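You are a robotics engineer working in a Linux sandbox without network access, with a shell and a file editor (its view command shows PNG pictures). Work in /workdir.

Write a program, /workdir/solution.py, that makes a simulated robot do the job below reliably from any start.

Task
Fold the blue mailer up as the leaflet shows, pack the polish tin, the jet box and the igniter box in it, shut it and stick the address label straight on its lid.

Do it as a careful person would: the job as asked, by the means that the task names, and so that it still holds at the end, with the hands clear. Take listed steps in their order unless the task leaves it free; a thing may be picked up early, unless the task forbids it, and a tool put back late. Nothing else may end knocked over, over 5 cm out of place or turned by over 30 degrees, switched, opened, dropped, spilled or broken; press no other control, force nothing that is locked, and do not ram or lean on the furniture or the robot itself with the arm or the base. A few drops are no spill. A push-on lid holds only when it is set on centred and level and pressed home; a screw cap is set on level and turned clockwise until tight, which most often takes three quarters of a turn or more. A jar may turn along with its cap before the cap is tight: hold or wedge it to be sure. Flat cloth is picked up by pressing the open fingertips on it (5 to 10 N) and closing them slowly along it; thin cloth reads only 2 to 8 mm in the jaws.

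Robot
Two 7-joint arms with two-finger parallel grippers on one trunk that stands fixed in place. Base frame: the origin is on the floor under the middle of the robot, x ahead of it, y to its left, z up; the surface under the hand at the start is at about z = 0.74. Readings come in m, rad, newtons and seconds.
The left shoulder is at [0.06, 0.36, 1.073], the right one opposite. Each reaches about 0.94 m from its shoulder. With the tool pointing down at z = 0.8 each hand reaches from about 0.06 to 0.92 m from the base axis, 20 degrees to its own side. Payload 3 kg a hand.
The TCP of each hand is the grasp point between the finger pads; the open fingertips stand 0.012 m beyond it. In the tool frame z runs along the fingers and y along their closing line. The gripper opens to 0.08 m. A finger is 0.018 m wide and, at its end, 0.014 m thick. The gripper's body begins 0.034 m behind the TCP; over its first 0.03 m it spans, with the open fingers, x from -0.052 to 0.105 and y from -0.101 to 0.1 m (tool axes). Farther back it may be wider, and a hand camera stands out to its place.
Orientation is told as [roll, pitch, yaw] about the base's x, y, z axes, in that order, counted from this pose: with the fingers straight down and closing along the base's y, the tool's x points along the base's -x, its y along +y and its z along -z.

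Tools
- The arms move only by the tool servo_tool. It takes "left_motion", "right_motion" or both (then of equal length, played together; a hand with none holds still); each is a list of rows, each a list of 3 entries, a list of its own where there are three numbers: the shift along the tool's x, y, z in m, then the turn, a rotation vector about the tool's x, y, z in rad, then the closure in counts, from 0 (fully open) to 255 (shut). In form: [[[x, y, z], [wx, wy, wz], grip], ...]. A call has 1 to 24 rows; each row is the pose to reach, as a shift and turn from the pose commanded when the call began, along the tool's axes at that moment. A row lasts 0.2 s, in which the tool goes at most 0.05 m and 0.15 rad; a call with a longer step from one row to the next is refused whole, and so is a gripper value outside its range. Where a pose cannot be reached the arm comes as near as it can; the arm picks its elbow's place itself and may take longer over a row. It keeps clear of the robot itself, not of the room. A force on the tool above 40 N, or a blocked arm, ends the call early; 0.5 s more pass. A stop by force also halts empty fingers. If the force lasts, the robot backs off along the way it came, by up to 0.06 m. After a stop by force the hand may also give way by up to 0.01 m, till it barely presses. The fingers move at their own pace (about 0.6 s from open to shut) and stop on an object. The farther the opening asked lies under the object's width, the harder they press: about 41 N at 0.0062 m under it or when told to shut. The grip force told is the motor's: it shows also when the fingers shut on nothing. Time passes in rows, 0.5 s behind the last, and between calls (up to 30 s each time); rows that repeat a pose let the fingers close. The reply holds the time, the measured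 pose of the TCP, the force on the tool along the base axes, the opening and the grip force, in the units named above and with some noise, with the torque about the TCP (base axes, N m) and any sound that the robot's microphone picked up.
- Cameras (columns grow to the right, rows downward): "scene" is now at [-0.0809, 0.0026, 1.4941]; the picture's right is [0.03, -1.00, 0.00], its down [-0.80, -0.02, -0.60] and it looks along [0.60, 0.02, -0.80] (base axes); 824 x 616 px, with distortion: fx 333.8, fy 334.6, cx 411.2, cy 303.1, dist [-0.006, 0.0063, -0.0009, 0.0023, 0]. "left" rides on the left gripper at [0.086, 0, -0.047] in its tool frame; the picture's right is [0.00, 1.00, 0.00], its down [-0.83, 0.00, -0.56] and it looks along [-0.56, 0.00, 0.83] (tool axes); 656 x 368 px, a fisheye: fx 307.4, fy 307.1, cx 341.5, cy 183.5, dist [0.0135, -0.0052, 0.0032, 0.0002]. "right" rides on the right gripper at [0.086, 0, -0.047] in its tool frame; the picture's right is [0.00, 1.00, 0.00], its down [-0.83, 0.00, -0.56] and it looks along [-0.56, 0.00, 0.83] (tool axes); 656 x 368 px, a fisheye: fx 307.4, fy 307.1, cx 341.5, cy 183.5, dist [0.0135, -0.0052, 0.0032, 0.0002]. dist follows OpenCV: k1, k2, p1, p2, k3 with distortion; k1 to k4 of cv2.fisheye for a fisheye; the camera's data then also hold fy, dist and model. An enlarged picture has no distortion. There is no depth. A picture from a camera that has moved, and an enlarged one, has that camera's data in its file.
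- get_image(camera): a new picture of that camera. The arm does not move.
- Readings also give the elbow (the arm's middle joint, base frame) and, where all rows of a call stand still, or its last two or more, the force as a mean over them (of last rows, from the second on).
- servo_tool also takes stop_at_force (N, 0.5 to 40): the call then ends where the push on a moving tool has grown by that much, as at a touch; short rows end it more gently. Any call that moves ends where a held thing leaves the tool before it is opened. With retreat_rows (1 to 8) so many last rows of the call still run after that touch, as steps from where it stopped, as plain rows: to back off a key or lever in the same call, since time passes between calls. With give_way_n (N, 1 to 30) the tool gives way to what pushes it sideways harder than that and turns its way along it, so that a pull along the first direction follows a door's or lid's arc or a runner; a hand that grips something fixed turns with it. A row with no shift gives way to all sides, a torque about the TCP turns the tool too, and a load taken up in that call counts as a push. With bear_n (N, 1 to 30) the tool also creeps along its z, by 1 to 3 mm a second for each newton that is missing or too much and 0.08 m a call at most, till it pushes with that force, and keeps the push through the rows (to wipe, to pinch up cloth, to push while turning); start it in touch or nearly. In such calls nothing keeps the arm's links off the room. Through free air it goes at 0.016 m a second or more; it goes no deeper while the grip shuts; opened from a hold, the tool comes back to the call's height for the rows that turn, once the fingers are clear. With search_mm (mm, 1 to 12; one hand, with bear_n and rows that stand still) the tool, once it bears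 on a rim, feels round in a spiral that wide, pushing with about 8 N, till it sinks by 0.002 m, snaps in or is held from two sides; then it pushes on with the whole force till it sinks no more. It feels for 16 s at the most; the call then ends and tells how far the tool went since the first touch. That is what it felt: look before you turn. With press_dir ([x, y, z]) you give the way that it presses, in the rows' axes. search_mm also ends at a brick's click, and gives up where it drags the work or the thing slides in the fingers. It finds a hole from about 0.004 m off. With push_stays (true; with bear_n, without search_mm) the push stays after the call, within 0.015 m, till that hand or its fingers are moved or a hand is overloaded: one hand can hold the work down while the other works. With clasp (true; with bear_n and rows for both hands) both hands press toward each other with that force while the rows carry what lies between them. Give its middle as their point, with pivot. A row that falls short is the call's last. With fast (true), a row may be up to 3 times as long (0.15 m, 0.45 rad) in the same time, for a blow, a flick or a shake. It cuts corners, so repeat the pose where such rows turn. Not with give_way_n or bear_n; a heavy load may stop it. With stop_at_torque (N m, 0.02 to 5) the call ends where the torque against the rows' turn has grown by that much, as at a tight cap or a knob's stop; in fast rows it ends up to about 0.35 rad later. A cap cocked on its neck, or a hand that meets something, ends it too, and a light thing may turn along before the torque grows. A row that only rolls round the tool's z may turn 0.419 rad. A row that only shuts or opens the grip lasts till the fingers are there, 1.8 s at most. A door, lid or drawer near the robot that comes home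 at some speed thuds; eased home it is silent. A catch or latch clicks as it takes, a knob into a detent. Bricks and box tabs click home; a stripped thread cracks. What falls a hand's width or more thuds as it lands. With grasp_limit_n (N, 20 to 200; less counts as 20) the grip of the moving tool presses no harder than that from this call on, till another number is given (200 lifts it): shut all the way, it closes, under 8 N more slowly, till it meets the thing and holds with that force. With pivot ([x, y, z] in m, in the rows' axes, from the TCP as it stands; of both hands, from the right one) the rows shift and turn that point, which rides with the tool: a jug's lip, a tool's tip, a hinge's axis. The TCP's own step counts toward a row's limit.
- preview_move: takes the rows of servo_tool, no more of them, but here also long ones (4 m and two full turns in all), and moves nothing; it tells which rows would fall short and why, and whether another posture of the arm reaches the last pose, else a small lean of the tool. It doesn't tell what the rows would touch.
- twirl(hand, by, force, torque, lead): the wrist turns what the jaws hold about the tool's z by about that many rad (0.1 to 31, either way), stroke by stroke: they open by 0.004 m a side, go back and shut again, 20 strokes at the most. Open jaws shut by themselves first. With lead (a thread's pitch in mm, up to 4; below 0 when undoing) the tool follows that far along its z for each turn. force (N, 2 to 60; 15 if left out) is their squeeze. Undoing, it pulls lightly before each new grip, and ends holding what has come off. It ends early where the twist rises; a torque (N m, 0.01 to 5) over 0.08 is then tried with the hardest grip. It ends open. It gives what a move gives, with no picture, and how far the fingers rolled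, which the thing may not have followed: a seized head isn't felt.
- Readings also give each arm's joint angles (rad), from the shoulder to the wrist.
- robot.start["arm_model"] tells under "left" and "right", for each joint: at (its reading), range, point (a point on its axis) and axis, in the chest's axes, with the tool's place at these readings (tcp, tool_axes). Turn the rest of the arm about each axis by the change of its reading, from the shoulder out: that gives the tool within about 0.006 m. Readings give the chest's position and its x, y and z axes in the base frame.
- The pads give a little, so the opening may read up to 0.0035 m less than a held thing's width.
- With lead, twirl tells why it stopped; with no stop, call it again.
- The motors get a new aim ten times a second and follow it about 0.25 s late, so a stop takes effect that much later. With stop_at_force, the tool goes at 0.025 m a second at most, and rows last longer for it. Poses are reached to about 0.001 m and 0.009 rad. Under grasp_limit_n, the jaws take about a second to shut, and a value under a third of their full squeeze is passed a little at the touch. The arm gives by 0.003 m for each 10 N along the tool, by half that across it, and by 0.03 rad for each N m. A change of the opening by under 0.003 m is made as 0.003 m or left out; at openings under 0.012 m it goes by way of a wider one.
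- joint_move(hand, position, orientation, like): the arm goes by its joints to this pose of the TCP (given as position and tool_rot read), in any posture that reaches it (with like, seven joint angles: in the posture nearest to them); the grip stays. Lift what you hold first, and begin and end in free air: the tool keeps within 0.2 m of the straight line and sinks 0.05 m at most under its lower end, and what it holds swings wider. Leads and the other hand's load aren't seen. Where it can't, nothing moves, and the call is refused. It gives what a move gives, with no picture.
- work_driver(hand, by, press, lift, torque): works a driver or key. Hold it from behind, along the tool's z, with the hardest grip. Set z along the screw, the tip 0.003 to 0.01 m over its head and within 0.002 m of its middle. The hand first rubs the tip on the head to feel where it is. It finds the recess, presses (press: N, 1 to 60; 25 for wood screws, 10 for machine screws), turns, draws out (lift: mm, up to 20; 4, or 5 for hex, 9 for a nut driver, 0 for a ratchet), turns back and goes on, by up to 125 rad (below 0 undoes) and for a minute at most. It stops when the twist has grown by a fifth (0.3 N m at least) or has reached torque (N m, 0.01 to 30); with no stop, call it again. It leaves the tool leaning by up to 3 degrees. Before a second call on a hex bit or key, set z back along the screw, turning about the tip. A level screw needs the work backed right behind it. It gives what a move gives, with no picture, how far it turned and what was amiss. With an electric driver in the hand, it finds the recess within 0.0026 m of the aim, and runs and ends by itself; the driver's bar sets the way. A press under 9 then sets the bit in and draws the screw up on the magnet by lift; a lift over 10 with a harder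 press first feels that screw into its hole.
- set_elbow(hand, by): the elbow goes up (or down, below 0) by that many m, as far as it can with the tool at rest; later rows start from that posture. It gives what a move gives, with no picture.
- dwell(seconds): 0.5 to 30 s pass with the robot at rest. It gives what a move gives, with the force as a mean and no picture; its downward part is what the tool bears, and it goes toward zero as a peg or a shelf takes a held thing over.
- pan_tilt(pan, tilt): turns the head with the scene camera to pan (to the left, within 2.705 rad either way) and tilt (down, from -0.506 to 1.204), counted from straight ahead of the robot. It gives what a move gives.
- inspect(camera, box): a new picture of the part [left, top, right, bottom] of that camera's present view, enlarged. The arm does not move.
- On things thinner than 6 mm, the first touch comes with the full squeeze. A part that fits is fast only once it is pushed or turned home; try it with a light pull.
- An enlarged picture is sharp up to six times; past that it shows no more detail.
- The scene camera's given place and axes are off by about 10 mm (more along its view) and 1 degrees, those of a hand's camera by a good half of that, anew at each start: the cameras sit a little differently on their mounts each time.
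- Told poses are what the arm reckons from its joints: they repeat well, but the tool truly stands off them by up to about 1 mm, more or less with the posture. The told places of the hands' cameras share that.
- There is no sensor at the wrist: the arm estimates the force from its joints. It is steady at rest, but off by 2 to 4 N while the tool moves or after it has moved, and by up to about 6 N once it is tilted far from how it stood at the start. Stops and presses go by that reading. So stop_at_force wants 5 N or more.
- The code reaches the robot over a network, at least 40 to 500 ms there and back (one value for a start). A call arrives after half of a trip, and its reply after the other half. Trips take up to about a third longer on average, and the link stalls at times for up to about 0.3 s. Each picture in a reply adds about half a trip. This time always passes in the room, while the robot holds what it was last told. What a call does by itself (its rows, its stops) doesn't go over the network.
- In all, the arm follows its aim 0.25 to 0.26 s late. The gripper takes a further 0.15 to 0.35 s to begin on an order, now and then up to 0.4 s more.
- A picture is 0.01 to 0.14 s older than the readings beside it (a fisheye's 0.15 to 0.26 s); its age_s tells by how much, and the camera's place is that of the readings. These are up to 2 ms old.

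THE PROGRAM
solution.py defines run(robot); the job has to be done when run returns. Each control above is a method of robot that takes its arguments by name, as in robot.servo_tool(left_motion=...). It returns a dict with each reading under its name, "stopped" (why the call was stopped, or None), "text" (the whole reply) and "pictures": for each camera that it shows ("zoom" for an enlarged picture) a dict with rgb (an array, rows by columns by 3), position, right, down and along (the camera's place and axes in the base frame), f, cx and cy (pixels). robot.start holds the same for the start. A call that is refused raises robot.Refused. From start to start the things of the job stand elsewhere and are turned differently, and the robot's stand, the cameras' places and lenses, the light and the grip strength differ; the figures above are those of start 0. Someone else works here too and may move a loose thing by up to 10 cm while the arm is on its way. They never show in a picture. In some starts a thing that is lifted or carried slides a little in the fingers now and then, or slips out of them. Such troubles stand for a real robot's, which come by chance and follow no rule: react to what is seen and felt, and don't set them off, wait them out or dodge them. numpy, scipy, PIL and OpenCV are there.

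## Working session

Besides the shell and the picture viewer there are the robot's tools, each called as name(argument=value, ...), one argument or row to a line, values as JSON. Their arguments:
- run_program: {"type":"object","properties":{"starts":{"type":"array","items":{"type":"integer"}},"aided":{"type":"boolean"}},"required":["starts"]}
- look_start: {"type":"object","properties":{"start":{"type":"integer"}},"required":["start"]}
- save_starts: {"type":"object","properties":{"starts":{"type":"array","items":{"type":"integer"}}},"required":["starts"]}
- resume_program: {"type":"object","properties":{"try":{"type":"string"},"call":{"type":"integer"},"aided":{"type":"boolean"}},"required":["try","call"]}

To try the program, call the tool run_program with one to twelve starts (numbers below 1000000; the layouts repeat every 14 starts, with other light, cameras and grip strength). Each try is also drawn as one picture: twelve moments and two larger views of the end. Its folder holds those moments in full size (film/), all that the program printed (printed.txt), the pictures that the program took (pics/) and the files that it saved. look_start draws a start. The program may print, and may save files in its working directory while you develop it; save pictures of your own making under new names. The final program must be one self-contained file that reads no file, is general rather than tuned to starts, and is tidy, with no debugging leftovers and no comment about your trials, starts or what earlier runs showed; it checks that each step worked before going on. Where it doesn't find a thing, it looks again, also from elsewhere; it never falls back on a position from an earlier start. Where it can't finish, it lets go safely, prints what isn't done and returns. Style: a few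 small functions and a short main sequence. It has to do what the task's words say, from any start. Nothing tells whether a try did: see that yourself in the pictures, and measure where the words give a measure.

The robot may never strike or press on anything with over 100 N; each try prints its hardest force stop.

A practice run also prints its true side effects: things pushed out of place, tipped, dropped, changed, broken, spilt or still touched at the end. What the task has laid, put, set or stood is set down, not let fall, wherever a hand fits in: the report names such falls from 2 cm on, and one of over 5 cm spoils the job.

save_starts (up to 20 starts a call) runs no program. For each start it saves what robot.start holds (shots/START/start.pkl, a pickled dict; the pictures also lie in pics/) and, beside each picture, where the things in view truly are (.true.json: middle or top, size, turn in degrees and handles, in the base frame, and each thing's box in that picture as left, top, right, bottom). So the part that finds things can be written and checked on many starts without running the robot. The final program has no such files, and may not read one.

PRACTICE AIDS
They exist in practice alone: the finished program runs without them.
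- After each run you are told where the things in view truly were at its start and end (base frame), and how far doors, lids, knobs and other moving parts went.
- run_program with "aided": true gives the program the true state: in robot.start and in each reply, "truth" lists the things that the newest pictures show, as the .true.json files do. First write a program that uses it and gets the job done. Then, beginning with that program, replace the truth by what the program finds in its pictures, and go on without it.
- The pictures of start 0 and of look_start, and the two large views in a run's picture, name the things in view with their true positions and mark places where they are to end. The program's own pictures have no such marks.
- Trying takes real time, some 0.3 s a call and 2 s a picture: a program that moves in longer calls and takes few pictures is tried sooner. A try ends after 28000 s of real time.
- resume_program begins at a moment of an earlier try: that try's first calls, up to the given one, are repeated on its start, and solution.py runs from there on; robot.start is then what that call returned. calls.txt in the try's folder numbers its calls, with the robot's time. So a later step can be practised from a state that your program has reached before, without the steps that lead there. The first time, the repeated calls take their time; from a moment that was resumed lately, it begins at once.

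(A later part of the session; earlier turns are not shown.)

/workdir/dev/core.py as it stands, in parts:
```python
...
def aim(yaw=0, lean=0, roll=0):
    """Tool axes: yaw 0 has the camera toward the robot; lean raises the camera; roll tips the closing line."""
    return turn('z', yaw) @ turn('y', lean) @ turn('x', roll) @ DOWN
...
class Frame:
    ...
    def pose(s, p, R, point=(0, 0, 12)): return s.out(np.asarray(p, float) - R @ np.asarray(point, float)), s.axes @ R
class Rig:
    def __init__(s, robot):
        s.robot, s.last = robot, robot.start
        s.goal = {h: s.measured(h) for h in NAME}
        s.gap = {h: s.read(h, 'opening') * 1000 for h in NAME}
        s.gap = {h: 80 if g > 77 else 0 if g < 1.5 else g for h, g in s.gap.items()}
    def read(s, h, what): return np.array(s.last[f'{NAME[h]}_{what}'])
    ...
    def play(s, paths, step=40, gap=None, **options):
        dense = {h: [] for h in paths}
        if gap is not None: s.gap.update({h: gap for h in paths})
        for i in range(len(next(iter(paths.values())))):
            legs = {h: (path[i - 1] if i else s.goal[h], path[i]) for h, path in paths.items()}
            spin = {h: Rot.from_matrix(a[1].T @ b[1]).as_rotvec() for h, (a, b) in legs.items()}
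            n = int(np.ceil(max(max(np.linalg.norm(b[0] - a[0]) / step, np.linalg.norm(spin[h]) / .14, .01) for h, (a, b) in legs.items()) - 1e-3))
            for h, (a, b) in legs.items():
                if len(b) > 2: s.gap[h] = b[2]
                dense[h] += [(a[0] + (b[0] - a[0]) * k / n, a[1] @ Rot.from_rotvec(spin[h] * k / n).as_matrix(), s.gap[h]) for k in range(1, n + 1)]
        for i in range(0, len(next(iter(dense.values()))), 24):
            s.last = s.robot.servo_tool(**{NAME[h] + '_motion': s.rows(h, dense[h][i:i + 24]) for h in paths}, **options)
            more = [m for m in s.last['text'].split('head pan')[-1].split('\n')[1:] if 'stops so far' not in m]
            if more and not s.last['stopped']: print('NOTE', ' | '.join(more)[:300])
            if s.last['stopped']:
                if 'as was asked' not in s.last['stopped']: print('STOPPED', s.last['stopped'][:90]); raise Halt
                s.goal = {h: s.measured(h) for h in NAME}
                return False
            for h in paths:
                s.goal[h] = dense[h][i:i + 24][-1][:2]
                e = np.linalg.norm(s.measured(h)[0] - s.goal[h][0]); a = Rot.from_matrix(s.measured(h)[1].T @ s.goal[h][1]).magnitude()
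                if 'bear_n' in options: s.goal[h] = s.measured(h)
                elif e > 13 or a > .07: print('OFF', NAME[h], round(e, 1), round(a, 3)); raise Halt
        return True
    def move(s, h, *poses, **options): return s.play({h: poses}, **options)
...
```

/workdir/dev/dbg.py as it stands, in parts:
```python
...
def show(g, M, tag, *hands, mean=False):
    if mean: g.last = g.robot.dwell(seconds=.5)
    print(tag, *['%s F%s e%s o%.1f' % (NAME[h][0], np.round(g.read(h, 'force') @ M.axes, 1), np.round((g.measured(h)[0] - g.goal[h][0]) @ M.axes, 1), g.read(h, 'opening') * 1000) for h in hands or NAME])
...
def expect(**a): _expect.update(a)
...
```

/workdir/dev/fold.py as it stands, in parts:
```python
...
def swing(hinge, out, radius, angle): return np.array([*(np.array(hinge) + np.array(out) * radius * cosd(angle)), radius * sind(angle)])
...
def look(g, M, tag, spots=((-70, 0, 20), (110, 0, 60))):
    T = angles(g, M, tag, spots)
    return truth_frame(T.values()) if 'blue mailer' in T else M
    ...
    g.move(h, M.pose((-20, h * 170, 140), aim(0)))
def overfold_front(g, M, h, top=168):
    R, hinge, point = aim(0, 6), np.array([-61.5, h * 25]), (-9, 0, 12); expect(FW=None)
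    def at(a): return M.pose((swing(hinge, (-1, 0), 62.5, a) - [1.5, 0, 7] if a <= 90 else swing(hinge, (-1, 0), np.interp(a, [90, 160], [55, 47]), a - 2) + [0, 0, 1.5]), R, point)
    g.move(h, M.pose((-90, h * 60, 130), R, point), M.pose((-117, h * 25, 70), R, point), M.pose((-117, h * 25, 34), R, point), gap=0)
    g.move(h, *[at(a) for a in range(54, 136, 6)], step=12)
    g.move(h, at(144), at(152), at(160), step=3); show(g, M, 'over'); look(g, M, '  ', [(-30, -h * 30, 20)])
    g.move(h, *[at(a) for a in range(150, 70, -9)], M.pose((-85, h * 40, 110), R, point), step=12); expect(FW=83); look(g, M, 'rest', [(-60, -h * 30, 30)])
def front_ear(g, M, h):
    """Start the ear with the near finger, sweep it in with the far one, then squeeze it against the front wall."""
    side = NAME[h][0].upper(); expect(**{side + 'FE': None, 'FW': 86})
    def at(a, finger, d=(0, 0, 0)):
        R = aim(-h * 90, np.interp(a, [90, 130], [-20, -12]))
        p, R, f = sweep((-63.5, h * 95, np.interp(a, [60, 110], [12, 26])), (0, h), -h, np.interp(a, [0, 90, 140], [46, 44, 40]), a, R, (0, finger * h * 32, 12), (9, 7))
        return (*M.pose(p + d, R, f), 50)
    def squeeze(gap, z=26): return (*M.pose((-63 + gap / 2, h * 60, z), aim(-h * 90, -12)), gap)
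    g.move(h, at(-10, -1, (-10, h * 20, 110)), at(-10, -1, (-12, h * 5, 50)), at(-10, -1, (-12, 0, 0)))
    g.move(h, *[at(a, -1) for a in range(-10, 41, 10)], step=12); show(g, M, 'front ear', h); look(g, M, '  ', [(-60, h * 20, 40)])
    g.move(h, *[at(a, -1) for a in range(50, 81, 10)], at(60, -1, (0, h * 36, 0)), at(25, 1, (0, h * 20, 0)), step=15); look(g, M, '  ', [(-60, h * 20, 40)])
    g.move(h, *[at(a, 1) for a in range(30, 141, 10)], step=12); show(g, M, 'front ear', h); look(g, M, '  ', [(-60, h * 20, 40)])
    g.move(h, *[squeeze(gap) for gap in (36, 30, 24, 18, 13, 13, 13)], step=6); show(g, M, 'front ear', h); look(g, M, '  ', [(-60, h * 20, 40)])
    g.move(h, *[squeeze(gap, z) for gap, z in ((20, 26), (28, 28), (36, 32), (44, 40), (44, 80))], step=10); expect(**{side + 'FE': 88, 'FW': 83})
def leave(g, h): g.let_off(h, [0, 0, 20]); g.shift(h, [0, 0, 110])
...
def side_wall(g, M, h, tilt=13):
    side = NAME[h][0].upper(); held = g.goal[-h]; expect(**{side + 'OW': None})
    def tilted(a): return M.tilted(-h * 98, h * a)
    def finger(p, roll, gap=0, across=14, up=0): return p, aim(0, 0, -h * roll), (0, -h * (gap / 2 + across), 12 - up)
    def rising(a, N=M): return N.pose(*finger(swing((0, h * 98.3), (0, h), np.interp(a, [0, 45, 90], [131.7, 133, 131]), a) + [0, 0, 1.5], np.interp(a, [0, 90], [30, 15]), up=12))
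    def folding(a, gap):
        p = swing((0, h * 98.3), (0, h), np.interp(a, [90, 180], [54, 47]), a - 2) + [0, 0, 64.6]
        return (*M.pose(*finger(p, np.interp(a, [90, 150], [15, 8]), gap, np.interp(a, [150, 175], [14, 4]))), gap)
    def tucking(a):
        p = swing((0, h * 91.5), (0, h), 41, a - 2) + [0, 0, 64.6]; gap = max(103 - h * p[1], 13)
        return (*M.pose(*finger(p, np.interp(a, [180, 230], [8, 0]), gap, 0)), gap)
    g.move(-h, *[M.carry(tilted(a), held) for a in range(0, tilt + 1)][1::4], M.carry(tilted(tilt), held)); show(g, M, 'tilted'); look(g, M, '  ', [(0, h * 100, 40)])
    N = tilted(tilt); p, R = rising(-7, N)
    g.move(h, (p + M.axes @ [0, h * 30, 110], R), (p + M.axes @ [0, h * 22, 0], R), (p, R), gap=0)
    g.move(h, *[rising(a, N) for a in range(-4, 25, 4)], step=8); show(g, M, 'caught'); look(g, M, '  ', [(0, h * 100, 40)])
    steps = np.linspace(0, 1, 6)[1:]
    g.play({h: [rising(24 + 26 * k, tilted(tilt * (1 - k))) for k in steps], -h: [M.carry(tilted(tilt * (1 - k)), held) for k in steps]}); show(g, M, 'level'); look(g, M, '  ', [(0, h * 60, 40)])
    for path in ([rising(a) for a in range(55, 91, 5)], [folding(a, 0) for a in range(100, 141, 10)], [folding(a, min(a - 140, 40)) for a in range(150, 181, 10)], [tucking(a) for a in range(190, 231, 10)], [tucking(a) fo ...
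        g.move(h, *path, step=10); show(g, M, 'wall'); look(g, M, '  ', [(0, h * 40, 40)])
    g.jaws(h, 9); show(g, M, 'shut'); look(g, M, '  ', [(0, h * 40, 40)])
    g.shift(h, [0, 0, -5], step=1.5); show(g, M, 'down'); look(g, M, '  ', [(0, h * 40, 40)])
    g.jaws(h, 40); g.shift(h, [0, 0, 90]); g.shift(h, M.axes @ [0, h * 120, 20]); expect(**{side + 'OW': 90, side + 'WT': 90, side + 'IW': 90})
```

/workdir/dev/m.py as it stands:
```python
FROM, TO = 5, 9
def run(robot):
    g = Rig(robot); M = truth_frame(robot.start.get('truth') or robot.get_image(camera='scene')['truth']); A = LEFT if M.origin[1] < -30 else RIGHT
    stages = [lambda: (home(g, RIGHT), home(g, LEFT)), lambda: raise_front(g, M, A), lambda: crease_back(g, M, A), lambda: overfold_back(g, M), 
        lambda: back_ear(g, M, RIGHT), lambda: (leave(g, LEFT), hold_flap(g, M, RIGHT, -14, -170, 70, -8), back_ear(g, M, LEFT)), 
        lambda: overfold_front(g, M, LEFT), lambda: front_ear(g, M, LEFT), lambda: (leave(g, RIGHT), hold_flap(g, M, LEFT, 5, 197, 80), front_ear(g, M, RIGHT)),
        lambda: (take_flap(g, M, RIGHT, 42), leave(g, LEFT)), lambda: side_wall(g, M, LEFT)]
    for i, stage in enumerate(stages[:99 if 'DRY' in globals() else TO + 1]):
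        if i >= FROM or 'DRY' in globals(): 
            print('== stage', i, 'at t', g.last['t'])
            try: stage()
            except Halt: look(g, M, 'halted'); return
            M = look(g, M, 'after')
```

resume_program(
  try="056_start0",
  call=47,
  aided=true,
)

```text
start 0: the program ran to its end; ended at 117 s after 18 calls; force stops 0; side effects: kit box right roll is still touched; kit box right inner is still touched; picture: runs/059_start0/film.png
truly, at the start (base frame, m): blue mailer middle [0.424, 0.026, 0.741], turned -85.0 degrees; polish tin middle [0.383, 0.353, 0.757], turned -48.0 degrees; blue mailer inside top [0.428, 0.027, 0.743], turned -85.0 degrees; jet box middle [0.42, 0.427, 0.757], turned 4.0 degrees; igniter box middle [0.484, 0.385, 0.757], turned -91.0 degrees; address label middle [0.516, -0.352, 0.815], turned -70.0 degrees; spares board middle [0.492, 0.386, 0.744], turned -87.0 degrees; blue mailer back wall middle [0.517, 0.034, 0.741], turned to -0.0 degrees (shut 90.0, open 0.0); blue mailer right back ear middle [0.526, -0.088, 0.741], turned to 0.0 degrees (shut 90.0, open 0.0); blue mailer right outer wall middle [0.435, -0.103, 0.741], turned to 0.0 degrees (shut 90.0, open 0.0); blue mailer right wall top middle [0.438, -0.138, 0.741], turned to 0.0 degrees (shut 90.0, open 0.0); blue mailer right lid wing middle [0.618, -0.069, 0.741], turned to 0.0 degrees (shut 90.0, open 0.0); blue mailer lid middle [0.608, 0.041, 0.741], turned to -0.0 degrees (shut 90.0, open 0.0); blue mailer right inner wall middle [0.44, -0.172, 0.741], turned to 0.0 degrees (shut 90.0, open 0.0); blue mailer front wall middle [0.332, 0.019, 0.741], turned to 0.0 degrees (shut 90.0, open 0.0); blue mailer right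 front ear middle [0.343, -0.103, 0.741], turned to -0.0 degrees (shut 90.0, open 0.0)
truly, at the end (base frame, m): blue mailer middle [0.498, 0.025, 0.742], turned -84.0 degrees; polish tin middle [0.383, 0.353, 0.757], turned -48.0 degrees; blue mailer inside top [0.502, 0.026, 0.743], turned -84.0 degrees; jet box middle [0.42, 0.427, 0.757], turned 4.0 degrees; igniter box middle [0.484, 0.385, 0.757], turned -91.0 degrees; address label middle [0.516, -0.352, 0.815], turned -70.0 degrees; blue mailer right wall top middle [0.516, -0.139, 0.741], turned to -0.8 degrees (shut 90.0, open 0.0); blue mailer right outer wall middle [0.513, -0.104, 0.742], turned to -0.0 degrees (shut 90.0, open 0.0); blue mailer right inner wall middle [0.52, -0.173, 0.741], turned to 0.9 degrees (shut 90.0, open 0.0); blue mailer right front ear middle [0.432, -0.106, 0.765], turned to -0.0 degrees (shut 90.0, open 0.0); blue mailer right back ear middle [0.572, -0.061, 0.782], turned to 92.0 degrees (shut 90.0, open 0.0); blue mailer left front ear middle [0.404, 0.138, 0.765], turned to 0.5 degrees (shut 90.0, open 0.0); blue mailer front wall middle [0.417, 0.016, 0.766], turned to 50.9 degrees (shut 90.0, open 0.0); blue mailer left outer wall middle [0.483, 0.154, 0.742], turned to 0.1 degrees (shut 90.0, open 0.0); blue mailer left back ear middle [0.55, 0.126, 0.782], turned to 90.4 degrees (shut 90.0, open 0.0); blue mailer right lid wing middle [0.659, -0.068, 0.829], turned to 0.0 degrees (shut 90.0, open 0.0)
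truly, parts that move: blue mailer back wall turns from 90 (shut) to 0 (open) degrees: -0 at the start, -0 to 62.1 on the way, 44.9 at the end; blue mailer right back ear turns from 90 (shut) to 0 (open) degrees: 0 at the start, -0.3 to 171.6 on the way, 92 at the end; blue mailer right outer wall turns from 90 (shut) to 0 (open) degrees: 0 at the start, 0 to 0.1 on the way, -0 at the end; blue mailer right wall top turns from 90 (shut) to 0 (open) degrees: 0 at the start, -0.8 to 0 on the way, -0.8 at the end; blue mailer right lid wing turns from 90 (shut) to 0 (open) degrees: 0 at the start, 0 to 0 on the way, 0 at the end; blue mailer lid turns from 90 (shut) to 0 (open) degrees: -0 at the start, -0.1 to 8.6 on the way, -0.1 at the end; blue mailer right inner wall turns from 90 (shut) to 0 (open) degrees: 0 at the start, 0 to 0.9 on the way, 0.9 at the end; blue mailer front wall turns from 90 (shut) to 0 (open) degrees: 0 at the start, 0 to 51.1 on the way, 50.9 at the end
== stage 5 at t 91.4
hold r F[-5.4 -1.3 22.5] e[0. 0. 0.] o70.2
   [0. 0. 2.] y0 t0 BW=39.8 LBE=171.2 LLW=0.7 RBE=92.0 RIW=0.9 RWT=-0.8
after [0. 0. 2.] y0 t0 LBE=90.4 RBE=92.0 RIW=0.9 RWT=-0.8
== stage 6 at t 114.6
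OFF left 113.2 0.016
halted (right lid wing at 44.5) [0. 0. 2.] y0 t0 FW=50.9 LBE=90.4 RBE=92.0 RIW=0.9 RWT=-0.8
```

```bash
cd /workdir; python3 - <<'E'
s=open('dev/fold.py').read()
a=s.index('def overfold_front'); b=s.index('def front_ear')
s=s[:a]+'''def overfold_front(g, M, h):
    R, hinge, point = aim(0, 6, -h * 4), np.array([-61.5, h * 60]), (-9, -h * 14, 12); expect(FW=None)
    def at(a, d=(0, 0, 0)): return M.pose((swing(hinge, (-1, 0), 62.5, a) - [1.5, 0, 7] if a <= 90 else swing(hinge, (-1, 0), 56, a - 2) + [0, 0, 1.5]) + d, R, point)
    g.move(h, M.pose((-90, h * 110, 130), R, point), M.pose((-117, h * 60, 70), R, point), M.pose((-117, h * 60, 34), R, point), gap=0)
    g.move(h, *[at(a) for a in range(54, 139, 6)], step=12)
    g.move(h, at(138, (3, 0, -22)), step=2); show(g, M, 'over'); look(g, M, '  ', [(-30, -h * 30, 20)])
    g.move(h, *[at(a) for a in range(138, 70, -9)], M.pose((-85, h * 80, 110), R, point), step=12); expect(FW=83); look(g, M, 'rest', [(-60, -h * 30, 30)])
'''+s[b:]
open('dev/fold.py','w').write(s)
E
sed -i 's/^FROM, TO = .*/FROM, TO = 6, 9/' dev/m.py;./mk dev/fold.py dev/m.py; python3 dev/dry.py 0 8 13 4 | grep -v "raise_front\|crease_back\|overfold_back\|back_ear"; awk '$2>108 && $2<117' runs/059_start0/calls.txt | tr '\n' ';'
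```

```text
<lambda>:263>front_ear:223 r joint 0.24 j4 in 8
calls, rows (96, 731)
55 109.4 s servo_tool;56 110.1 s servo_tool;57 110.2 s get_image;58 110.3 s inspect;59 112.5 s servo_tool;60 114.6 s servo_tool;61 114.7 s inspect;62 114.8 s inspect;63 116.9 s servo_tool;
```

resume_program(
  try="059_start0",
  call=60,
  aided=true,
)

```text
start 0: the program ran to its end; ended at 124 s after 6 calls; force stops 0; side effects: kit box front is still touched; kit box right roll is still touched; kit box right inner is still touched; picture: runs/060_start0/film.png
truly, at the start (base frame, m): blue mailer middle [0.424, 0.026, 0.741], turned -85.0 degrees; polish tin middle [0.383, 0.353, 0.757], turned -48.0 degrees; blue mailer inside top [0.428, 0.027, 0.743], turned -85.0 degrees; jet box middle [0.42, 0.427, 0.757], turned 4.0 degrees; igniter box middle [0.484, 0.385, 0.757], turned -91.0 degrees; address label middle [0.516, -0.352, 0.815], turned -70.0 degrees; spares board middle [0.492, 0.386, 0.744], turned -87.0 degrees; blue mailer back wall middle [0.517, 0.034, 0.741], turned to -0.0 degrees (shut 90.0, open 0.0); blue mailer right back ear middle [0.526, -0.088, 0.741], turned to 0.0 degrees (shut 90.0, open 0.0); blue mailer right outer wall middle [0.435, -0.103, 0.741], turned to 0.0 degrees (shut 90.0, open 0.0); blue mailer right wall top middle [0.438, -0.138, 0.741], turned to 0.0 degrees (shut 90.0, open 0.0); blue mailer right lid wing middle [0.618, -0.069, 0.741], turned to 0.0 degrees (shut 90.0, open 0.0); blue mailer lid middle [0.608, 0.041, 0.741], turned to -0.0 degrees (shut 90.0, open 0.0); blue mailer right inner wall middle [0.44, -0.172, 0.741], turned to 0.0 degrees (shut 90.0, open 0.0); blue mailer front wall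 middle [0.332, 0.019, 0.741], turned to 0.0 degrees (shut 90.0, open 0.0); blue mailer right front ear middle [0.343, -0.103, 0.741], turned to -0.0 degrees (shut 90.0, open 0.0)
truly, at the end (base frame, m): blue mailer middle [0.5, 0.025, 0.741], turned -84.0 degrees; polish tin middle [0.383, 0.353, 0.757], turned -48.0 degrees; blue mailer inside top [0.504, 0.026, 0.743], turned -84.0 degrees; jet box middle [0.42, 0.427, 0.757], turned 4.0 degrees; igniter box middle [0.484, 0.385, 0.757], turned -91.0 degrees; address label middle [0.516, -0.352, 0.815], turned -70.0 degrees; blue mailer right wall top middle [0.517, -0.139, 0.741], turned to -0.8 degrees (shut 90.0, open 0.0); blue mailer right outer wall middle [0.513, -0.104, 0.742], turned to -0.0 degrees (shut 90.0, open 0.0); blue mailer right inner wall middle [0.52, -0.173, 0.741], turned to 0.9 degrees (shut 90.0, open 0.0); blue mailer left front ear middle [0.446, 0.14, 0.767], turned to -26.1 degrees (shut 90.0, open 0.0); blue mailer right front ear middle [0.471, -0.098, 0.767], turned to -26.1 degrees (shut 90.0, open 0.0); blue mailer left outer wall middle [0.486, 0.155, 0.742], turned to 0.1 degrees (shut 90.0, open 0.0); blue mailer front wall middle [0.465, 0.022, 0.758], turned to 149.0 degrees (shut 90.0, open 0.0); blue mailer left back ear middle [0.553, 0.126, 0.782], turned to 90.4 degrees (shut 90.0, open 0.0); blue mailer left wall top middle [0.483, 0.189, 0.742], turned to -0.4 degrees (shut 90.0, open 0.0); blue mailer right back ear middle [0.573, -0.062, 0.782], turned to 91.9 degrees (shut 90.0, open 0.0)
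truly, parts that move: blue mailer back wall turns from 90 (shut) to 0 (open) degrees: -0 at the start, -0 to 44.9 on the way, 44.9 at the end; blue mailer right back ear turns from 90 (shut) to 0 (open) degrees: 0 at the start, 0 to 92 on the way, 91.9 at the end; blue mailer right outer wall turns from 90 (shut) to 0 (open) degrees: 0 at the start, 0 to 0 on the way, -0 at the end; blue mailer right wall top turns from 90 (shut) to 0 (open) degrees: 0 at the start, -0.8 to 0 on the way, -0.8 at the end; blue mailer right lid wing turns from 90 (shut) to 0 (open) degrees: 0 at the start, 0 to 0 on the way, 0 at the end; blue mailer lid turns from 90 (shut) to 0 (open) degrees: -0 at the start, -0.1 to -0 on the way, -0.1 at the end; blue mailer right inner wall turns from 90 (shut) to 0 (open) degrees: 0 at the start, 0 to 0.9 on the way, 0.9 at the end; blue mailer front wall turns from 90 (shut) to 0 (open) degrees: 0 at the start, 0 to 149 on the way, 149 at the end
== stage 6 at t 114.6
OFF left 13.3 0.018
halted [ 2. -0.  1.] y0 t0 FW=148.8 LBE=90.4 LFE=-25.6 RBE=91.9 RFE=-25.6 RIW=0.9 RWT=-0.8
```

```bash
cd /workdir; sed -i 's/elif e > 13 or a > .07/elif e > 17 or a > .07/' dev/core.py; sed -i 's/at(138, (3, 0, -22)), step=2)/at(138, (3, 0, -20)), step=2)/' dev/fold.py; ./mk dev/fold.py dev/m.py
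```

```text
(no output)
```

resume_program(
  try="059_start0",
  call=60,
  aided=true,
)

```text
start 0: the program ran to its end; ended at 172 s after 42 calls; force stops 1, the hardest at 40 N; side effects: kit box left inner is still touched; picture: runs/061_start0/film.png
truly, at the start (base frame, m): blue mailer middle [0.424, 0.026, 0.741], turned -85.0 degrees; polish tin middle [0.383, 0.353, 0.757], turned -48.0 degrees; blue mailer inside top [0.428, 0.027, 0.743], turned -85.0 degrees; jet box middle [0.42, 0.427, 0.757], turned 4.0 degrees; igniter box middle [0.484, 0.385, 0.757], turned -91.0 degrees; address label middle [0.516, -0.352, 0.815], turned -70.0 degrees; spares board middle [0.492, 0.386, 0.744], turned -87.0 degrees; blue mailer back wall middle [0.517, 0.034, 0.741], turned to -0.0 degrees (shut 90.0, open 0.0); blue mailer right back ear middle [0.526, -0.088, 0.741], turned to 0.0 degrees (shut 90.0, open 0.0); blue mailer right outer wall middle [0.435, -0.103, 0.741], turned to 0.0 degrees (shut 90.0, open 0.0); blue mailer right wall top middle [0.438, -0.138, 0.741], turned to 0.0 degrees (shut 90.0, open 0.0); blue mailer right lid wing middle [0.618, -0.069, 0.741], turned to 0.0 degrees (shut 90.0, open 0.0); blue mailer lid middle [0.608, 0.041, 0.741], turned to -0.0 degrees (shut 90.0, open 0.0); blue mailer right inner wall middle [0.44, -0.172, 0.741], turned to 0.0 degrees (shut 90.0, open 0.0); blue mailer front wall middle [0.332, 0.019, 0.741], turned to 0.0 degrees (shut 90.0, open 0.0); blue mailer right front ear middle [0.343, -0.103, 0.741], turned to -0.0 degrees (shut 90.0, open 0.0)
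truly, at the end (base frame, m): blue mailer middle [0.504, 0.026, 0.741], turned -83.0 degrees; polish tin middle [0.383, 0.353, 0.757], turned -48.0 degrees; blue mailer inside top [0.508, 0.026, 0.743], turned -83.0 degrees; jet box middle [0.42, 0.427, 0.757], turned 4.0 degrees; igniter box middle [0.484, 0.385, 0.757], turned -91.0 degrees; address label middle [0.516, -0.352, 0.815], turned -70.0 degrees; blue mailer left inner wall middle [0.481, 0.224, 0.741], turned to 0.1 degrees (shut 90.0, open 0.0); blue mailer left wall top middle [0.485, 0.189, 0.742], turned to -0.1 degrees (shut 90.0, open 0.0); blue mailer left outer wall middle [0.489, 0.155, 0.742], turned to 0.0 degrees (shut 90.0, open 0.0); blue mailer right front ear middle [0.476, -0.072, 0.776], turned to 91.4 degrees (shut 90.0, open 0.0); blue mailer left front ear middle [0.454, 0.115, 0.776], turned to 90.9 degrees (shut 90.0, open 0.0); blue mailer right back ear middle [0.576, -0.061, 0.782], turned to 91.7 degrees (shut 90.0, open 0.0); blue mailer left back ear middle [0.554, 0.127, 0.782], turned to 90.1 degrees (shut 90.0, open 0.0); blue mailer front wall middle [0.438, 0.018, 0.772], turned to 80.7 degrees (shut 90.0, open 0.0); blue mailer right outer wall middle [0.52, -0.103, 0.742], turned to 0.2 degrees (shut 90.0, open 0.0); blue mailer right wall top middle [0.524, -0.138, 0.742], turned to -0.6 degrees (shut 90.0, open 0.0)
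truly, parts that move: blue mailer back wall turns from 90 (shut) to 0 (open) degrees: -0 at the start, -0 to -0 on the way, -0 at the end; blue mailer right back ear turns from 90 (shut) to 0 (open) degrees: 0 at the start, 0 to 92 on the way, 91.7 at the end; blue mailer right outer wall turns from 90 (shut) to 0 (open) degrees: 0 at the start, -0.1 to 0.2 on the way, 0.2 at the end; blue mailer right wall top turns from 90 (shut) to 0 (open) degrees: 0 at the start, -1 to 0 on the way, -0.6 at the end; blue mailer right lid wing turns from 90 (shut) to 0 (open) degrees: 0 at the start, 0 to 0 on the way, 0 at the end; blue mailer lid turns from 90 (shut) to 0 (open) degrees: -0 at the start, -0 to -0 on the way, -0 at the end; blue mailer right inner wall turns from 90 (shut) to 0 (open) degrees: 0 at the start, 0 to 1.1 on the way, 0.9 at the end; blue mailer front wall turns from 90 (shut) to 0 (open) degrees: 0 at the start, 0 to 147.6 on the way, 80.7 at the end
== stage 6 at t 114.6
over l F[-6.  -0.4 27.6] e[ 2.3 -1.6 11.7] o0.0 r F[-1.1 -0.6 22.9] e[0.5 0.1 0. ] o70.2
   [ 2. -0.  1.] y0 t0 FW=147.6 LBE=90.4 LFE=-22.4 RBE=91.9 RFE=-22.4 RIW=0.9 RWT=-0.8
rest [ 2. -0.  2.] y0 t0 FW=80.2 LBE=90.3 LFE=-8.2 RBE=91.9 RFE=-8.2 RIW=1.0 RWT=-0.9
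after [ 2. -0.  2.] y0 t0 FW=80.2 LBE=90.3 LFE=-8.2 RBE=91.9 RFE=-8.2 RIW=1.0 RWT=-0.9
== stage 7 at t 127.1
front ear l F[-3.2 -0.5 -0.6] e[-0.3  0.9 -0.1] o50.3
   [0. 0. 2.] y0 t0 LBE=90.3 LFE=38.6 RBE=91.9 RFE=-8.1 RIW=0.9 RWT=-0.8
   [0. 0. 2.] y0 t0 LBE=90.3 LFE=35.2 RBE=91.9 RFE=-8.1 RIW=0.9 RWT=-0.8
front ear l F[-0.   0.7 -1.5] e[-0.2  1.4 -0. ] o50.3
   [0. 0. 2.] y0 t0 FW=74.7 LBE=90.3 LFE=134.7 RBE=91.9 RFE=-8.1 RIW=0.9 RWT=-0.8
front ear l F[-1.3 -0.3 -1.4] e[ 0.1  0.9 -0.1] o12.7
   [ 1. -0.  2.] y0 t0 FW=89.3 LBE=90.3 LFE=167.3 RBE=91.9 RFE=-8.1 RIW=0.9 RWT=-0.8
after [ 1. -0.  2.] y0 t0 FW=81.3 LBE=90.2 LFE=92.5 LOW=0.6 LWT=-0.7 RBE=91.8 RFE=-8.3 RIW=1.1 RWT=-1.0
== stage 8 at t 145.9
hold l F[-5.7  2.8 25.9] e[0. 0. 0.] o80.0
front ear r F[-0.7 -0.9  0.1] e[ 0.3 -0.1 -0.2] o50.3
   [0. 0. 2.] y0 t0 LBE=90.2 LFE=91.2 RBE=91.8 RFE=38.9 RIW=0.9 RWT=-1.0
   [0. 0. 2.] y0 t0 LBE=90.2 LFE=91.1 RFE=35.4 RIW=0.9 RWT=-1.0
front ear r F[ 1.1 -1.   0.4] e[0.2 0.2 0.6] o50.3
   [0. 0. 2.] y0 t0 FW=74.7 LBE=90.2 LFE=91.1 RBE=91.8 RFE=135.2 RWT=-1.0
front ear r F[ 0.2 -0.2 -0.1] e[0.1 1.  0.1] o12.7
   [3. 1. 2.] y0 t0 FW=85.8 LBE=90.1 LFE=91.1 RBE=91.8 RFE=169.0 RWT=-1.0
after [ 2.  2. 22.] y0 t8 FW=87.1 LBE=90.1 LFE=91.0 LIW=3.1 LOW=1.8 LWT=2.9 RBE=91.7 RFE=126.3 RWT=-0.9
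== stage 9 at t 170.3
STOPPED stopped in row 3 (left hand): the force on the tool passed its limit at 40 N (the readings
halted [ 1. -1.  1.] y1 t0 FW=80.7 LBE=90.1 LFE=90.9 RBE=91.7 RFE=91.4 RWT=-0.6
```

```bash
cd /workdir; python3 - <<'E'
s=open('dev/fold.py').read()
s=s.replace('''    def squeeze(gap, z=26): return (*M.pose((-63 + gap / 2, h * 60, z), aim(-h * 90, -12)), gap)''','''    def squeeze(gap, u=-64, z=26): return (*M.pose((u + gap / 2, h * 60, z), aim(-h * 90, -12)), gap)''')
s=s.replace('''g.move(h, *[squeeze(gap, z) for gap, z in ((20, 26), (28, 28), (36, 32), (44, 40), (44, 80))], step=10)''','''g.move(h, *[squeeze(gap) for gap in (20, 28, 36, 44, 52, 60, 70, 80, 80)], squeeze(80, -77, 30), squeeze(80, -80, 90), step=15)''')
open('dev/fold.py','w').write(s)
E
sed -i 's/^FROM, TO = .*/FROM, TO = 8, 10/' dev/m.py;./mk dev/fold.py dev/m.py; python3 dev/dry.py 0 8 13 4 | grep -v "raise_front\|crease_back\|overfold_back\|back_ear"; awk '$2>143 && $2<148' runs/061_start0/calls.txt | tr '\n' ';'
```

```text
<lambda>:263>front_ear:223 r joint 0.24 j4 in 8
calls, rows (96, 743)
77 143.6 s servo_tool;78 143.7 s inspect;79 145.9 s servo_tool;80 146.0 s inspect;81 146.1 s inspect;82 147.0 s servo_tool;
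```

resume_program(
  try="061_start0",
  call=79,
  aided=true,
)

```text
start 0: the program ran to its end; ended at 205 s after 44 calls; force stops 1, the hardest at 40 N; side effects: kit box flap is still touched; kit box left roll is still touched; kit box left inner is still touched; picture: runs/062_start0/film.png
truly, at the start (base frame, m): blue mailer middle [0.424, 0.026, 0.741], turned -85.0 degrees; polish tin middle [0.383, 0.353, 0.757], turned -48.0 degrees; blue mailer inside top [0.428, 0.027, 0.743], turned -85.0 degrees; jet box middle [0.42, 0.427, 0.757], turned 4.0 degrees; igniter box middle [0.484, 0.385, 0.757], turned -91.0 degrees; address label middle [0.516, -0.352, 0.815], turned -70.0 degrees; spares board middle [0.492, 0.386, 0.744], turned -87.0 degrees; blue mailer back wall middle [0.517, 0.034, 0.741], turned to -0.0 degrees (shut 90.0, open 0.0); blue mailer right back ear middle [0.526, -0.088, 0.741], turned to 0.0 degrees (shut 90.0, open 0.0); blue mailer right outer wall middle [0.435, -0.103, 0.741], turned to 0.0 degrees (shut 90.0, open 0.0); blue mailer right wall top middle [0.438, -0.138, 0.741], turned to 0.0 degrees (shut 90.0, open 0.0); blue mailer right lid wing middle [0.618, -0.069, 0.741], turned to 0.0 degrees (shut 90.0, open 0.0); blue mailer lid middle [0.608, 0.041, 0.741], turned to -0.0 degrees (shut 90.0, open 0.0); blue mailer right inner wall middle [0.44, -0.172, 0.741], turned to 0.0 degrees (shut 90.0, open 0.0); blue mailer front wall middle [0.332, 0.019, 0.741], turned to 0.0 degrees (shut 90.0, open 0.0); blue mailer right front ear middle [0.343, -0.103, 0.741], turned to -0.0 degrees (shut 90.0, open 0.0)
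truly, at the end (base frame, m): blue mailer middle [0.504, 0.025, 0.741], turned -85.0 degrees; polish tin middle [0.383, 0.353, 0.757], turned -48.0 degrees; blue mailer inside top [0.508, 0.025, 0.743], turned -85.0 degrees; jet box middle [0.42, 0.427, 0.757], turned 4.0 degrees; igniter box middle [0.484, 0.385, 0.757], turned -91.0 degrees; address label middle [0.516, -0.352, 0.815], turned -70.0 degrees; blue mailer left inner wall middle [0.498, 0.093, 0.808], turned to 6.5 degrees (shut 90.0, open 0.0); blue mailer left wall top middle [0.495, 0.127, 0.805], turned to 85.5 degrees (shut 90.0, open 0.0); blue mailer tuck flap middle [0.566, 0.031, 0.952], turned to -0.4 degrees (shut 90.0, open 0.0); blue mailer left outer wall middle [0.495, 0.127, 0.773], turned to 82.7 degrees (shut 90.0, open 0.0); blue mailer left front ear middle [0.457, 0.116, 0.775], turned to 88.2 degrees (shut 90.0, open 0.0); blue mailer left back ear middle [0.53, 0.122, 0.773], turned to 90.4 degrees (shut 90.0, open 0.0); blue mailer left lid wing middle [0.556, 0.141, 0.865], turned to 0.6 degrees (shut 90.0, open 0.0); blue mailer lid middle [0.567, 0.031, 0.864], turned to 2.9 degrees (shut 90.0, open 0.0); blue mailer right lid wing middle [0.577, -0.079, 0.865], turned to 0.0 degrees (shut 90.0, open 0.0); blue mailer back wall middle [0.567, 0.031, 0.773], turned to 87.9 degrees (shut 90.0, open 0.0)
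truly, parts that move: blue mailer back wall turns from 90 (shut) to 0 (open) degrees: -0 at the start, -0 to 88 on the way, 87.9 at the end; blue mailer right back ear turns from 90 (shut) to 0 (open) degrees: 0 at the start, 0 to 92 on the way, 91.7 at the end; blue mailer right outer wall turns from 90 (shut) to 0 (open) degrees: 0 at the start, 0 to 0.1 on the way, 0.1 at the end; blue mailer right wall top turns from 90 (shut) to 0 (open) degrees: 0 at the start, -1 to 0 on the way, -0.9 at the end; blue mailer right lid wing turns from 90 (shut) to 0 (open) degrees: 0 at the start, 0 to 0 on the way, 0 at the end; blue mailer lid turns from 90 (shut) to 0 (open) degrees: -0 at the start, -0.8 to 3 on the way, 2.9 at the end; blue mailer right inner wall turns from 90 (shut) to 0 (open) degrees: 0 at the start, 0 to 1.1 on the way, 0.9 at the end; blue mailer front wall turns from 90 (shut) to 0 (open) degrees: 0 at the start, 0 to 147.6 on the way, 80.7 at the end
== stage 8 at t 145.9
hold l F[-6.4  2.4 22.8] e[0. 0. 0.] o79.7
front ear r F[-1.1 -0.2  0.5] e[-0.9  0.   0.8] o50.4
   [ 1. -0.  2.] y0 t0 LBE=90.2 LFE=91.2 RBE=91.8 RFE=37.1 RIW=0.9 RWT=-0.9
   [ 1. -0.  2.] y0 t0 LBE=90.2 LFE=91.1 RFE=36.1 RIW=0.9 RWT=-0.9
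front ear r F[ 1.8 -1.5  0.7] e[-0.1  0.8  0.8] o50.3
   [ 1. -0.  2.] y0 t0 FW=76.3 LBE=90.2 LFE=91.1 RBE=91.8 RFE=136.9 RWT=-0.9
front ear r F[0.6 0.6 0.4] e[-0.3  1.   0.9] o13.1
   [ 2. -0.  2.] y0 t0 FW=85.1 LBE=90.1 LFE=91.1 LIW=0.7 LWT=-0.7 RBE=91.8 RFE=168.9 RWT=-0.9
after [ 2. -0.  2.] y0 t0 FW=80.7 LBE=90.1 LFE=91.1 LIW=0.6 LWT=-0.6 RBE=91.7 RFE=91.7 RWT=-0.9
== stage 9 at t 171.4
lid l F[-4.2  2.2 21.7] e[0.7 0.  0.1] o80.0 r F[1.8 0.2 0.5] e[-0.8  0.8  0.7] o79.7
flap l F[-3.8  2.2 22.2] e[0.8 0.  0.1] o80.0 r F[-0.7 -0.5  7.4] e[0.3 0.6 4.6] o2.6
after (lid at 89.2) [0. 1. 2.] y0 t0 LBE=90.1 LFE=91.1 LLW=0.6 lid=2.7 RBE=91.7
== stage 10 at t 185.2
tilted l F[-0.2 -0.6 -0.7] e[-0.2 -0.7  0.3] o80.0 r F[1.7 1.1 7.2] e[0.3 0.8 4.7] o2.6
   (lid at 89.6) [ 1. -3. 23.] y0 t13 LBE=90.1 LFE=91.1 LLW=0.6 lid=2.9 RBE=91.7
caught l F[-1.   0.7 -1.4] e[-0.2 -0.2  1.2] o0.0 r F[ 1.5 -0.3  6.8] e[0.4 0.6 4.7] o2.6
   (lid at 89.6) [ 1. -3. 23.] y0 t13 LBE=90.1 LFE=91.1 LIW=8.0 LLW=0.6 LOW=15.4 LWT=8.8 lid=2.9
level l F[-1.4  0.3 -0.8] e[ 0.5 -0.2  0.3] o0.0 r F[ 1.4 -3.7  6.7] e[ 1.  -0.5  4.5] o2.6
   (lid at 89.2) [ 1. -1.  1.] y0 t0 LBE=90.1 LFE=91.1 LIW=8.6 LLW=0.6 LOW=40.5 LWT=9.4 lid=3.0
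wall l F[ 0.4  1.8 -1.7] e[-0.  -0.1  0.5] o0.0 r F[ 1.5 -3.1  7.4] e[ 1.  -0.3  4.5] o2.6
   [ 1. -1.  1.] y0 t0 BW=87.9 LBE=90.1 LFE=91.1 LIW=5.9 LLW=0.6 LOW=85.8 LWT=6.5 lid=3.0 TF=-0.6
wall l F[0.4 0.3 2. ] e[ 0.4 -1.1  1.2] o0.0 r F[ 1.6 -2.4  7.2] e[ 0.9 -0.3  4.5] o2.6
   [ 1. -1.  1.] y0 t0 BW=87.9 LBE=90.1 LFE=91.1 LIW=14.0 LLW=0.6 LOW=90.4 LWT=35.3 lid=3.0 TF=-0.6
wall l F[-5.5 -0.8 18.6] e[ 0.1 -1.7  7.3] o39.9 r F[ 1.6 -2.2  5.5] e[ 0.6 -0.5  4.6] o2.6
   [ 1. -1.  1.] y0 t0 BW=88.0 LBE=90.4 LFE=91.5 LIW=11.4 LLW=0.6 LOW=88.7 LWT=73.2 lid=3.0 TF=-0.7
STOPPED stopped in row 3 (left hand): the force on the tool passed its limit at 40 N (the readings
halted [ 1. -1.  1.] y-1 t0 BW=87.9 LBE=90.4 LFE=88.2 LIW=6.5 LLW=0.6 LOW=82.7 LWT=85.5 lid=2.9
```

```bash
cd /workdir; python3 - <<'E'
s=open('dev/fold.py').read()
s=s.replace('''    def folding(a, gap):
        p = swing((0, h * 98.3), (0, h), np.interp(a, [90, 180], [54, 47]), a - 2) + [0, 0, 64.6]
        return (*M.pose(*finger(p, np.interp(a, [90, 150], [15, 8]), gap, np.interp(a, [150, 175], [14, 4]))), gap)''','''    def folding(a):
        p = swing((0, h * 98.3), (0, h), np.interp(a, [90, 180], [54, 47]), a - 2) + [0, 0, 64.6]; across = np.interp(a, [150, 175], [14, 4]); gap = max(105 - h * p[1] - across, 0)
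        return (*M.pose(*finger(p, np.interp(a, [90, 150], [15, 8]), gap, across)), gap)''')
s=s.replace('''[folding(a, 0) for a in range(100, 141, 10)], [folding(a, min(a - 140, 40)) for a in range(150, 181, 10)]''','''[folding(a) for a in range(100, 181, 10)]''')
open('dev/fold.py','w').write(s)
E
sed -i 's/^FROM, TO = .*/FROM, TO = 10, 10/' dev/m.py;./mk dev/fold.py dev/m.py; awk '$2>183 && $2<187' runs/062_start0/calls.txt | tr '\n' ';'
```

```text
103 183.2 s servo_tool;104 184.0 s servo_tool;105 185.2 s servo_tool;106 185.2 s inspect;107 185.3 s inspect;
```

resume_program(
  try="062_start0",
  call=105,
  aided=true,
)

```text
start 0: the program ran to its end; ended at 204 s after 15 calls; force stops 1, the hardest at 40 N; side effects: kit box flap is still touched; kit box left back ear is still touched; picture: runs/063_start0/film.png
truly, at the start (base frame, m): blue mailer middle [0.424, 0.026, 0.741], turned -85.0 degrees; polish tin middle [0.383, 0.353, 0.757], turned -48.0 degrees; blue mailer inside top [0.428, 0.027, 0.743], turned -85.0 degrees; jet box middle [0.42, 0.427, 0.757], turned 4.0 degrees; igniter box middle [0.484, 0.385, 0.757], turned -91.0 degrees; address label middle [0.516, -0.352, 0.815], turned -70.0 degrees; spares board middle [0.492, 0.386, 0.744], turned -87.0 degrees; blue mailer back wall middle [0.517, 0.034, 0.741], turned to -0.0 degrees (shut 90.0, open 0.0); blue mailer right back ear middle [0.526, -0.088, 0.741], turned to 0.0 degrees (shut 90.0, open 0.0); blue mailer right outer wall middle [0.435, -0.103, 0.741], turned to 0.0 degrees (shut 90.0, open 0.0); blue mailer right wall top middle [0.438, -0.138, 0.741], turned to 0.0 degrees (shut 90.0, open 0.0); blue mailer right lid wing middle [0.618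, -0.069, 0.741], turned to 0.0 degrees (shut 90.0, open 0.0); blue mailer lid middle [0.608, 0.041, 0.741], turned to -0.0 degrees (shut 90.0, open 0.0); blue mailer right inner wall middle [0.44, -0.172, 0.741], turned to 0.0 degrees (shut 90.0, open 0.0); blue mailer front wall middle [0.332, 0.019, 0.741], turned to 0.0 degrees (shut 90.0, open 0.0); blue mailer right front ear middle [0.343, -0.103, 0.741], turned to -0.0 degrees (shut 90.0, open 0.0)
truly, at the end (base frame, m): blue mailer middle [0.495, 0.036, 0.742], turned -84.0 degrees; polish tin middle [0.383, 0.353, 0.757], turned -48.0 degrees; blue mailer inside top [0.499, 0.037, 0.744], turned -84.0 degrees; jet box middle [0.42, 0.427, 0.757], turned 4.0 degrees; igniter box middle [0.484, 0.385, 0.757], turned -91.0 degrees; address label middle [0.516, -0.352, 0.815], turned -70.0 degrees; blue mailer left back ear middle [0.519, 0.134, 0.772], turned to 92.5 degrees (shut 90.0, open 0.0); blue mailer left front ear middle [0.445, 0.126, 0.776], turned to 90.8 degrees (shut 90.0, open 0.0); blue mailer tuck flap middle [0.562, 0.046, 0.953], turned to 2.6 degrees (shut 90.0, open 0.0); blue mailer left outer wall middle [0.48, 0.166, 0.742], turned to 0.8 degrees (shut 90.0, open 0.0); blue mailer back wall middle [0.556, 0.044, 0.774], turned to 89.4 degrees (shut 90.0, open 0.0); blue mailer right lid wing middle [0.572, -0.065, 0.867], turned to 0.0 degrees (shut 90.0, open 0.0); blue mailer lid middle [0.559, 0.045, 0.865], turned to -2.0 degrees (shut 90.0, open 0.0); blue mailer front wall middle [0.429, 0.029, 0.773], turned to 80.3 degrees (shut 90.0, open 0.0); blue mailer left wall top middle [0.476, 0.2, 0.742], turned to -0.4 degrees (shut 90.0, open 0.0); blue mailer left inner wall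 middle [0.473, 0.234, 0.742], turned to 0.5 degrees (shut 90.0, open 0.0)
truly, parts that move: blue mailer back wall turns from 90 (shut) to 0 (open) degrees: -0 at the start, -0 to 89.5 on the way, 89.4 at the end; blue mailer right back ear turns from 90 (shut) to 0 (open) degrees: 0 at the start, 0 to 91.8 on the way, 91.5 at the end; blue mailer right outer wall turns from 90 (shut) to 0 (open) degrees: 0 at the start, 0 to 0.1 on the way, 0.1 at the end; blue mailer right wall top turns from 90 (shut) to 0 (open) degrees: 0 at the start, -1 to 0 on the way, -0.9 at the end; blue mailer right lid wing turns from 90 (shut) to 0 (open) degrees: 0 at the start, 0 to 0 on the way, 0 at the end; blue mailer lid turns from 90 (shut) to 0 (open) degrees: -0 at the start, -2 to 3.3 on the way, -2 at the end; blue mailer right inner wall turns from 90 (shut) to 0 (open) degrees: 0 at the start, 0 to 1.1 on the way, 0.9 at the end; blue mailer front wall turns from 90 (shut) to 0 (open) degrees: 0 at the start, 0 to 85.1 on the way, 80.3 at the end
== stage 10 at t 185.2
tilted l F[ 0.  -0.6 -0.5] e[0.3 0.2 0.3] o80.0 r F[ 0.8  0.1 -1.4] e[-0.8 -0.  -3.7] o2.6
   (lid at 86.0) [-12. -37.   3.] y0 t1 LBE=90.0 LFE=90.8 LLW=0.6 lid=2.9 RBE=91.6 TF=2.7
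caught l F[-1.6 -0.  -1.5] e[ 0.6 -0.1  0.1] o0.0 r F[ 2.  -0.3 -0.4] e[-0.8  0.1 -3.8] o2.6
   (lid at 86.0) [-11. -36.   3.] y0 t1 LBE=90.0 LFE=90.8 LLW=0.6 lid=2.5 RBE=91.5 TF=2.6
level l F[-1.3 -0.3 -0.3] e[ 0.7 -0.5  0.7] o0.0 r F[ 0.9 -4.6  7.6] e[ 0.4 -1.   0.4] o2.6
   (lid at 84.0) [-17.   9.   3.] y0 t1 LBE=90.0 LFE=90.8 LLW=0.6 LOW=1.4 lid=3.1 RBE=91.5 TF=4.8
wall l F[-1.9  0.1 -1.2] e[ 0.  -0.4  0.3] o0.0 r F[ 1.3 -2.6  5.7] e[ 0.2 -0.5 -0.1] o2.6
   [-17.  10.   3.] y0 t1 BW=82.0 LBE=90.0 LFE=90.8 LLW=0.6 LOW=1.3 lid=3.3 TF=5.0
wall l F[-1.7  0.8  2. ] e[ 0.2 -0.2  1. ] o50.1 r F[ 1.1 -1.6  4.9] e[-0.  -0.4 -0.4] o2.6
   [-17.  10.   3.] y0 t1 BW=82.2 FW=80.3 LBE=91.1 LFE=90.8 LLW=0.6 LOW=1.2 lid=3.3 TF=4.9
STOPPED stopped in row 4 (left hand): the force on the tool passed its limit at 40 N (the readings
halted [-7. 11.  2.] y0 t0 BW=89.4 FW=80.3 LBE=92.5 LFE=90.8 LLW=0.6 LOW=0.8 lid=-2.0 TF=2.6
```

```bash
cd /workdir; sed -i 's/0 if g < 1.5 else g/0 if g < 6 else g/' dev/core.py; ./mk dev/fold.py dev/m.py
```

```text
(no output)
```

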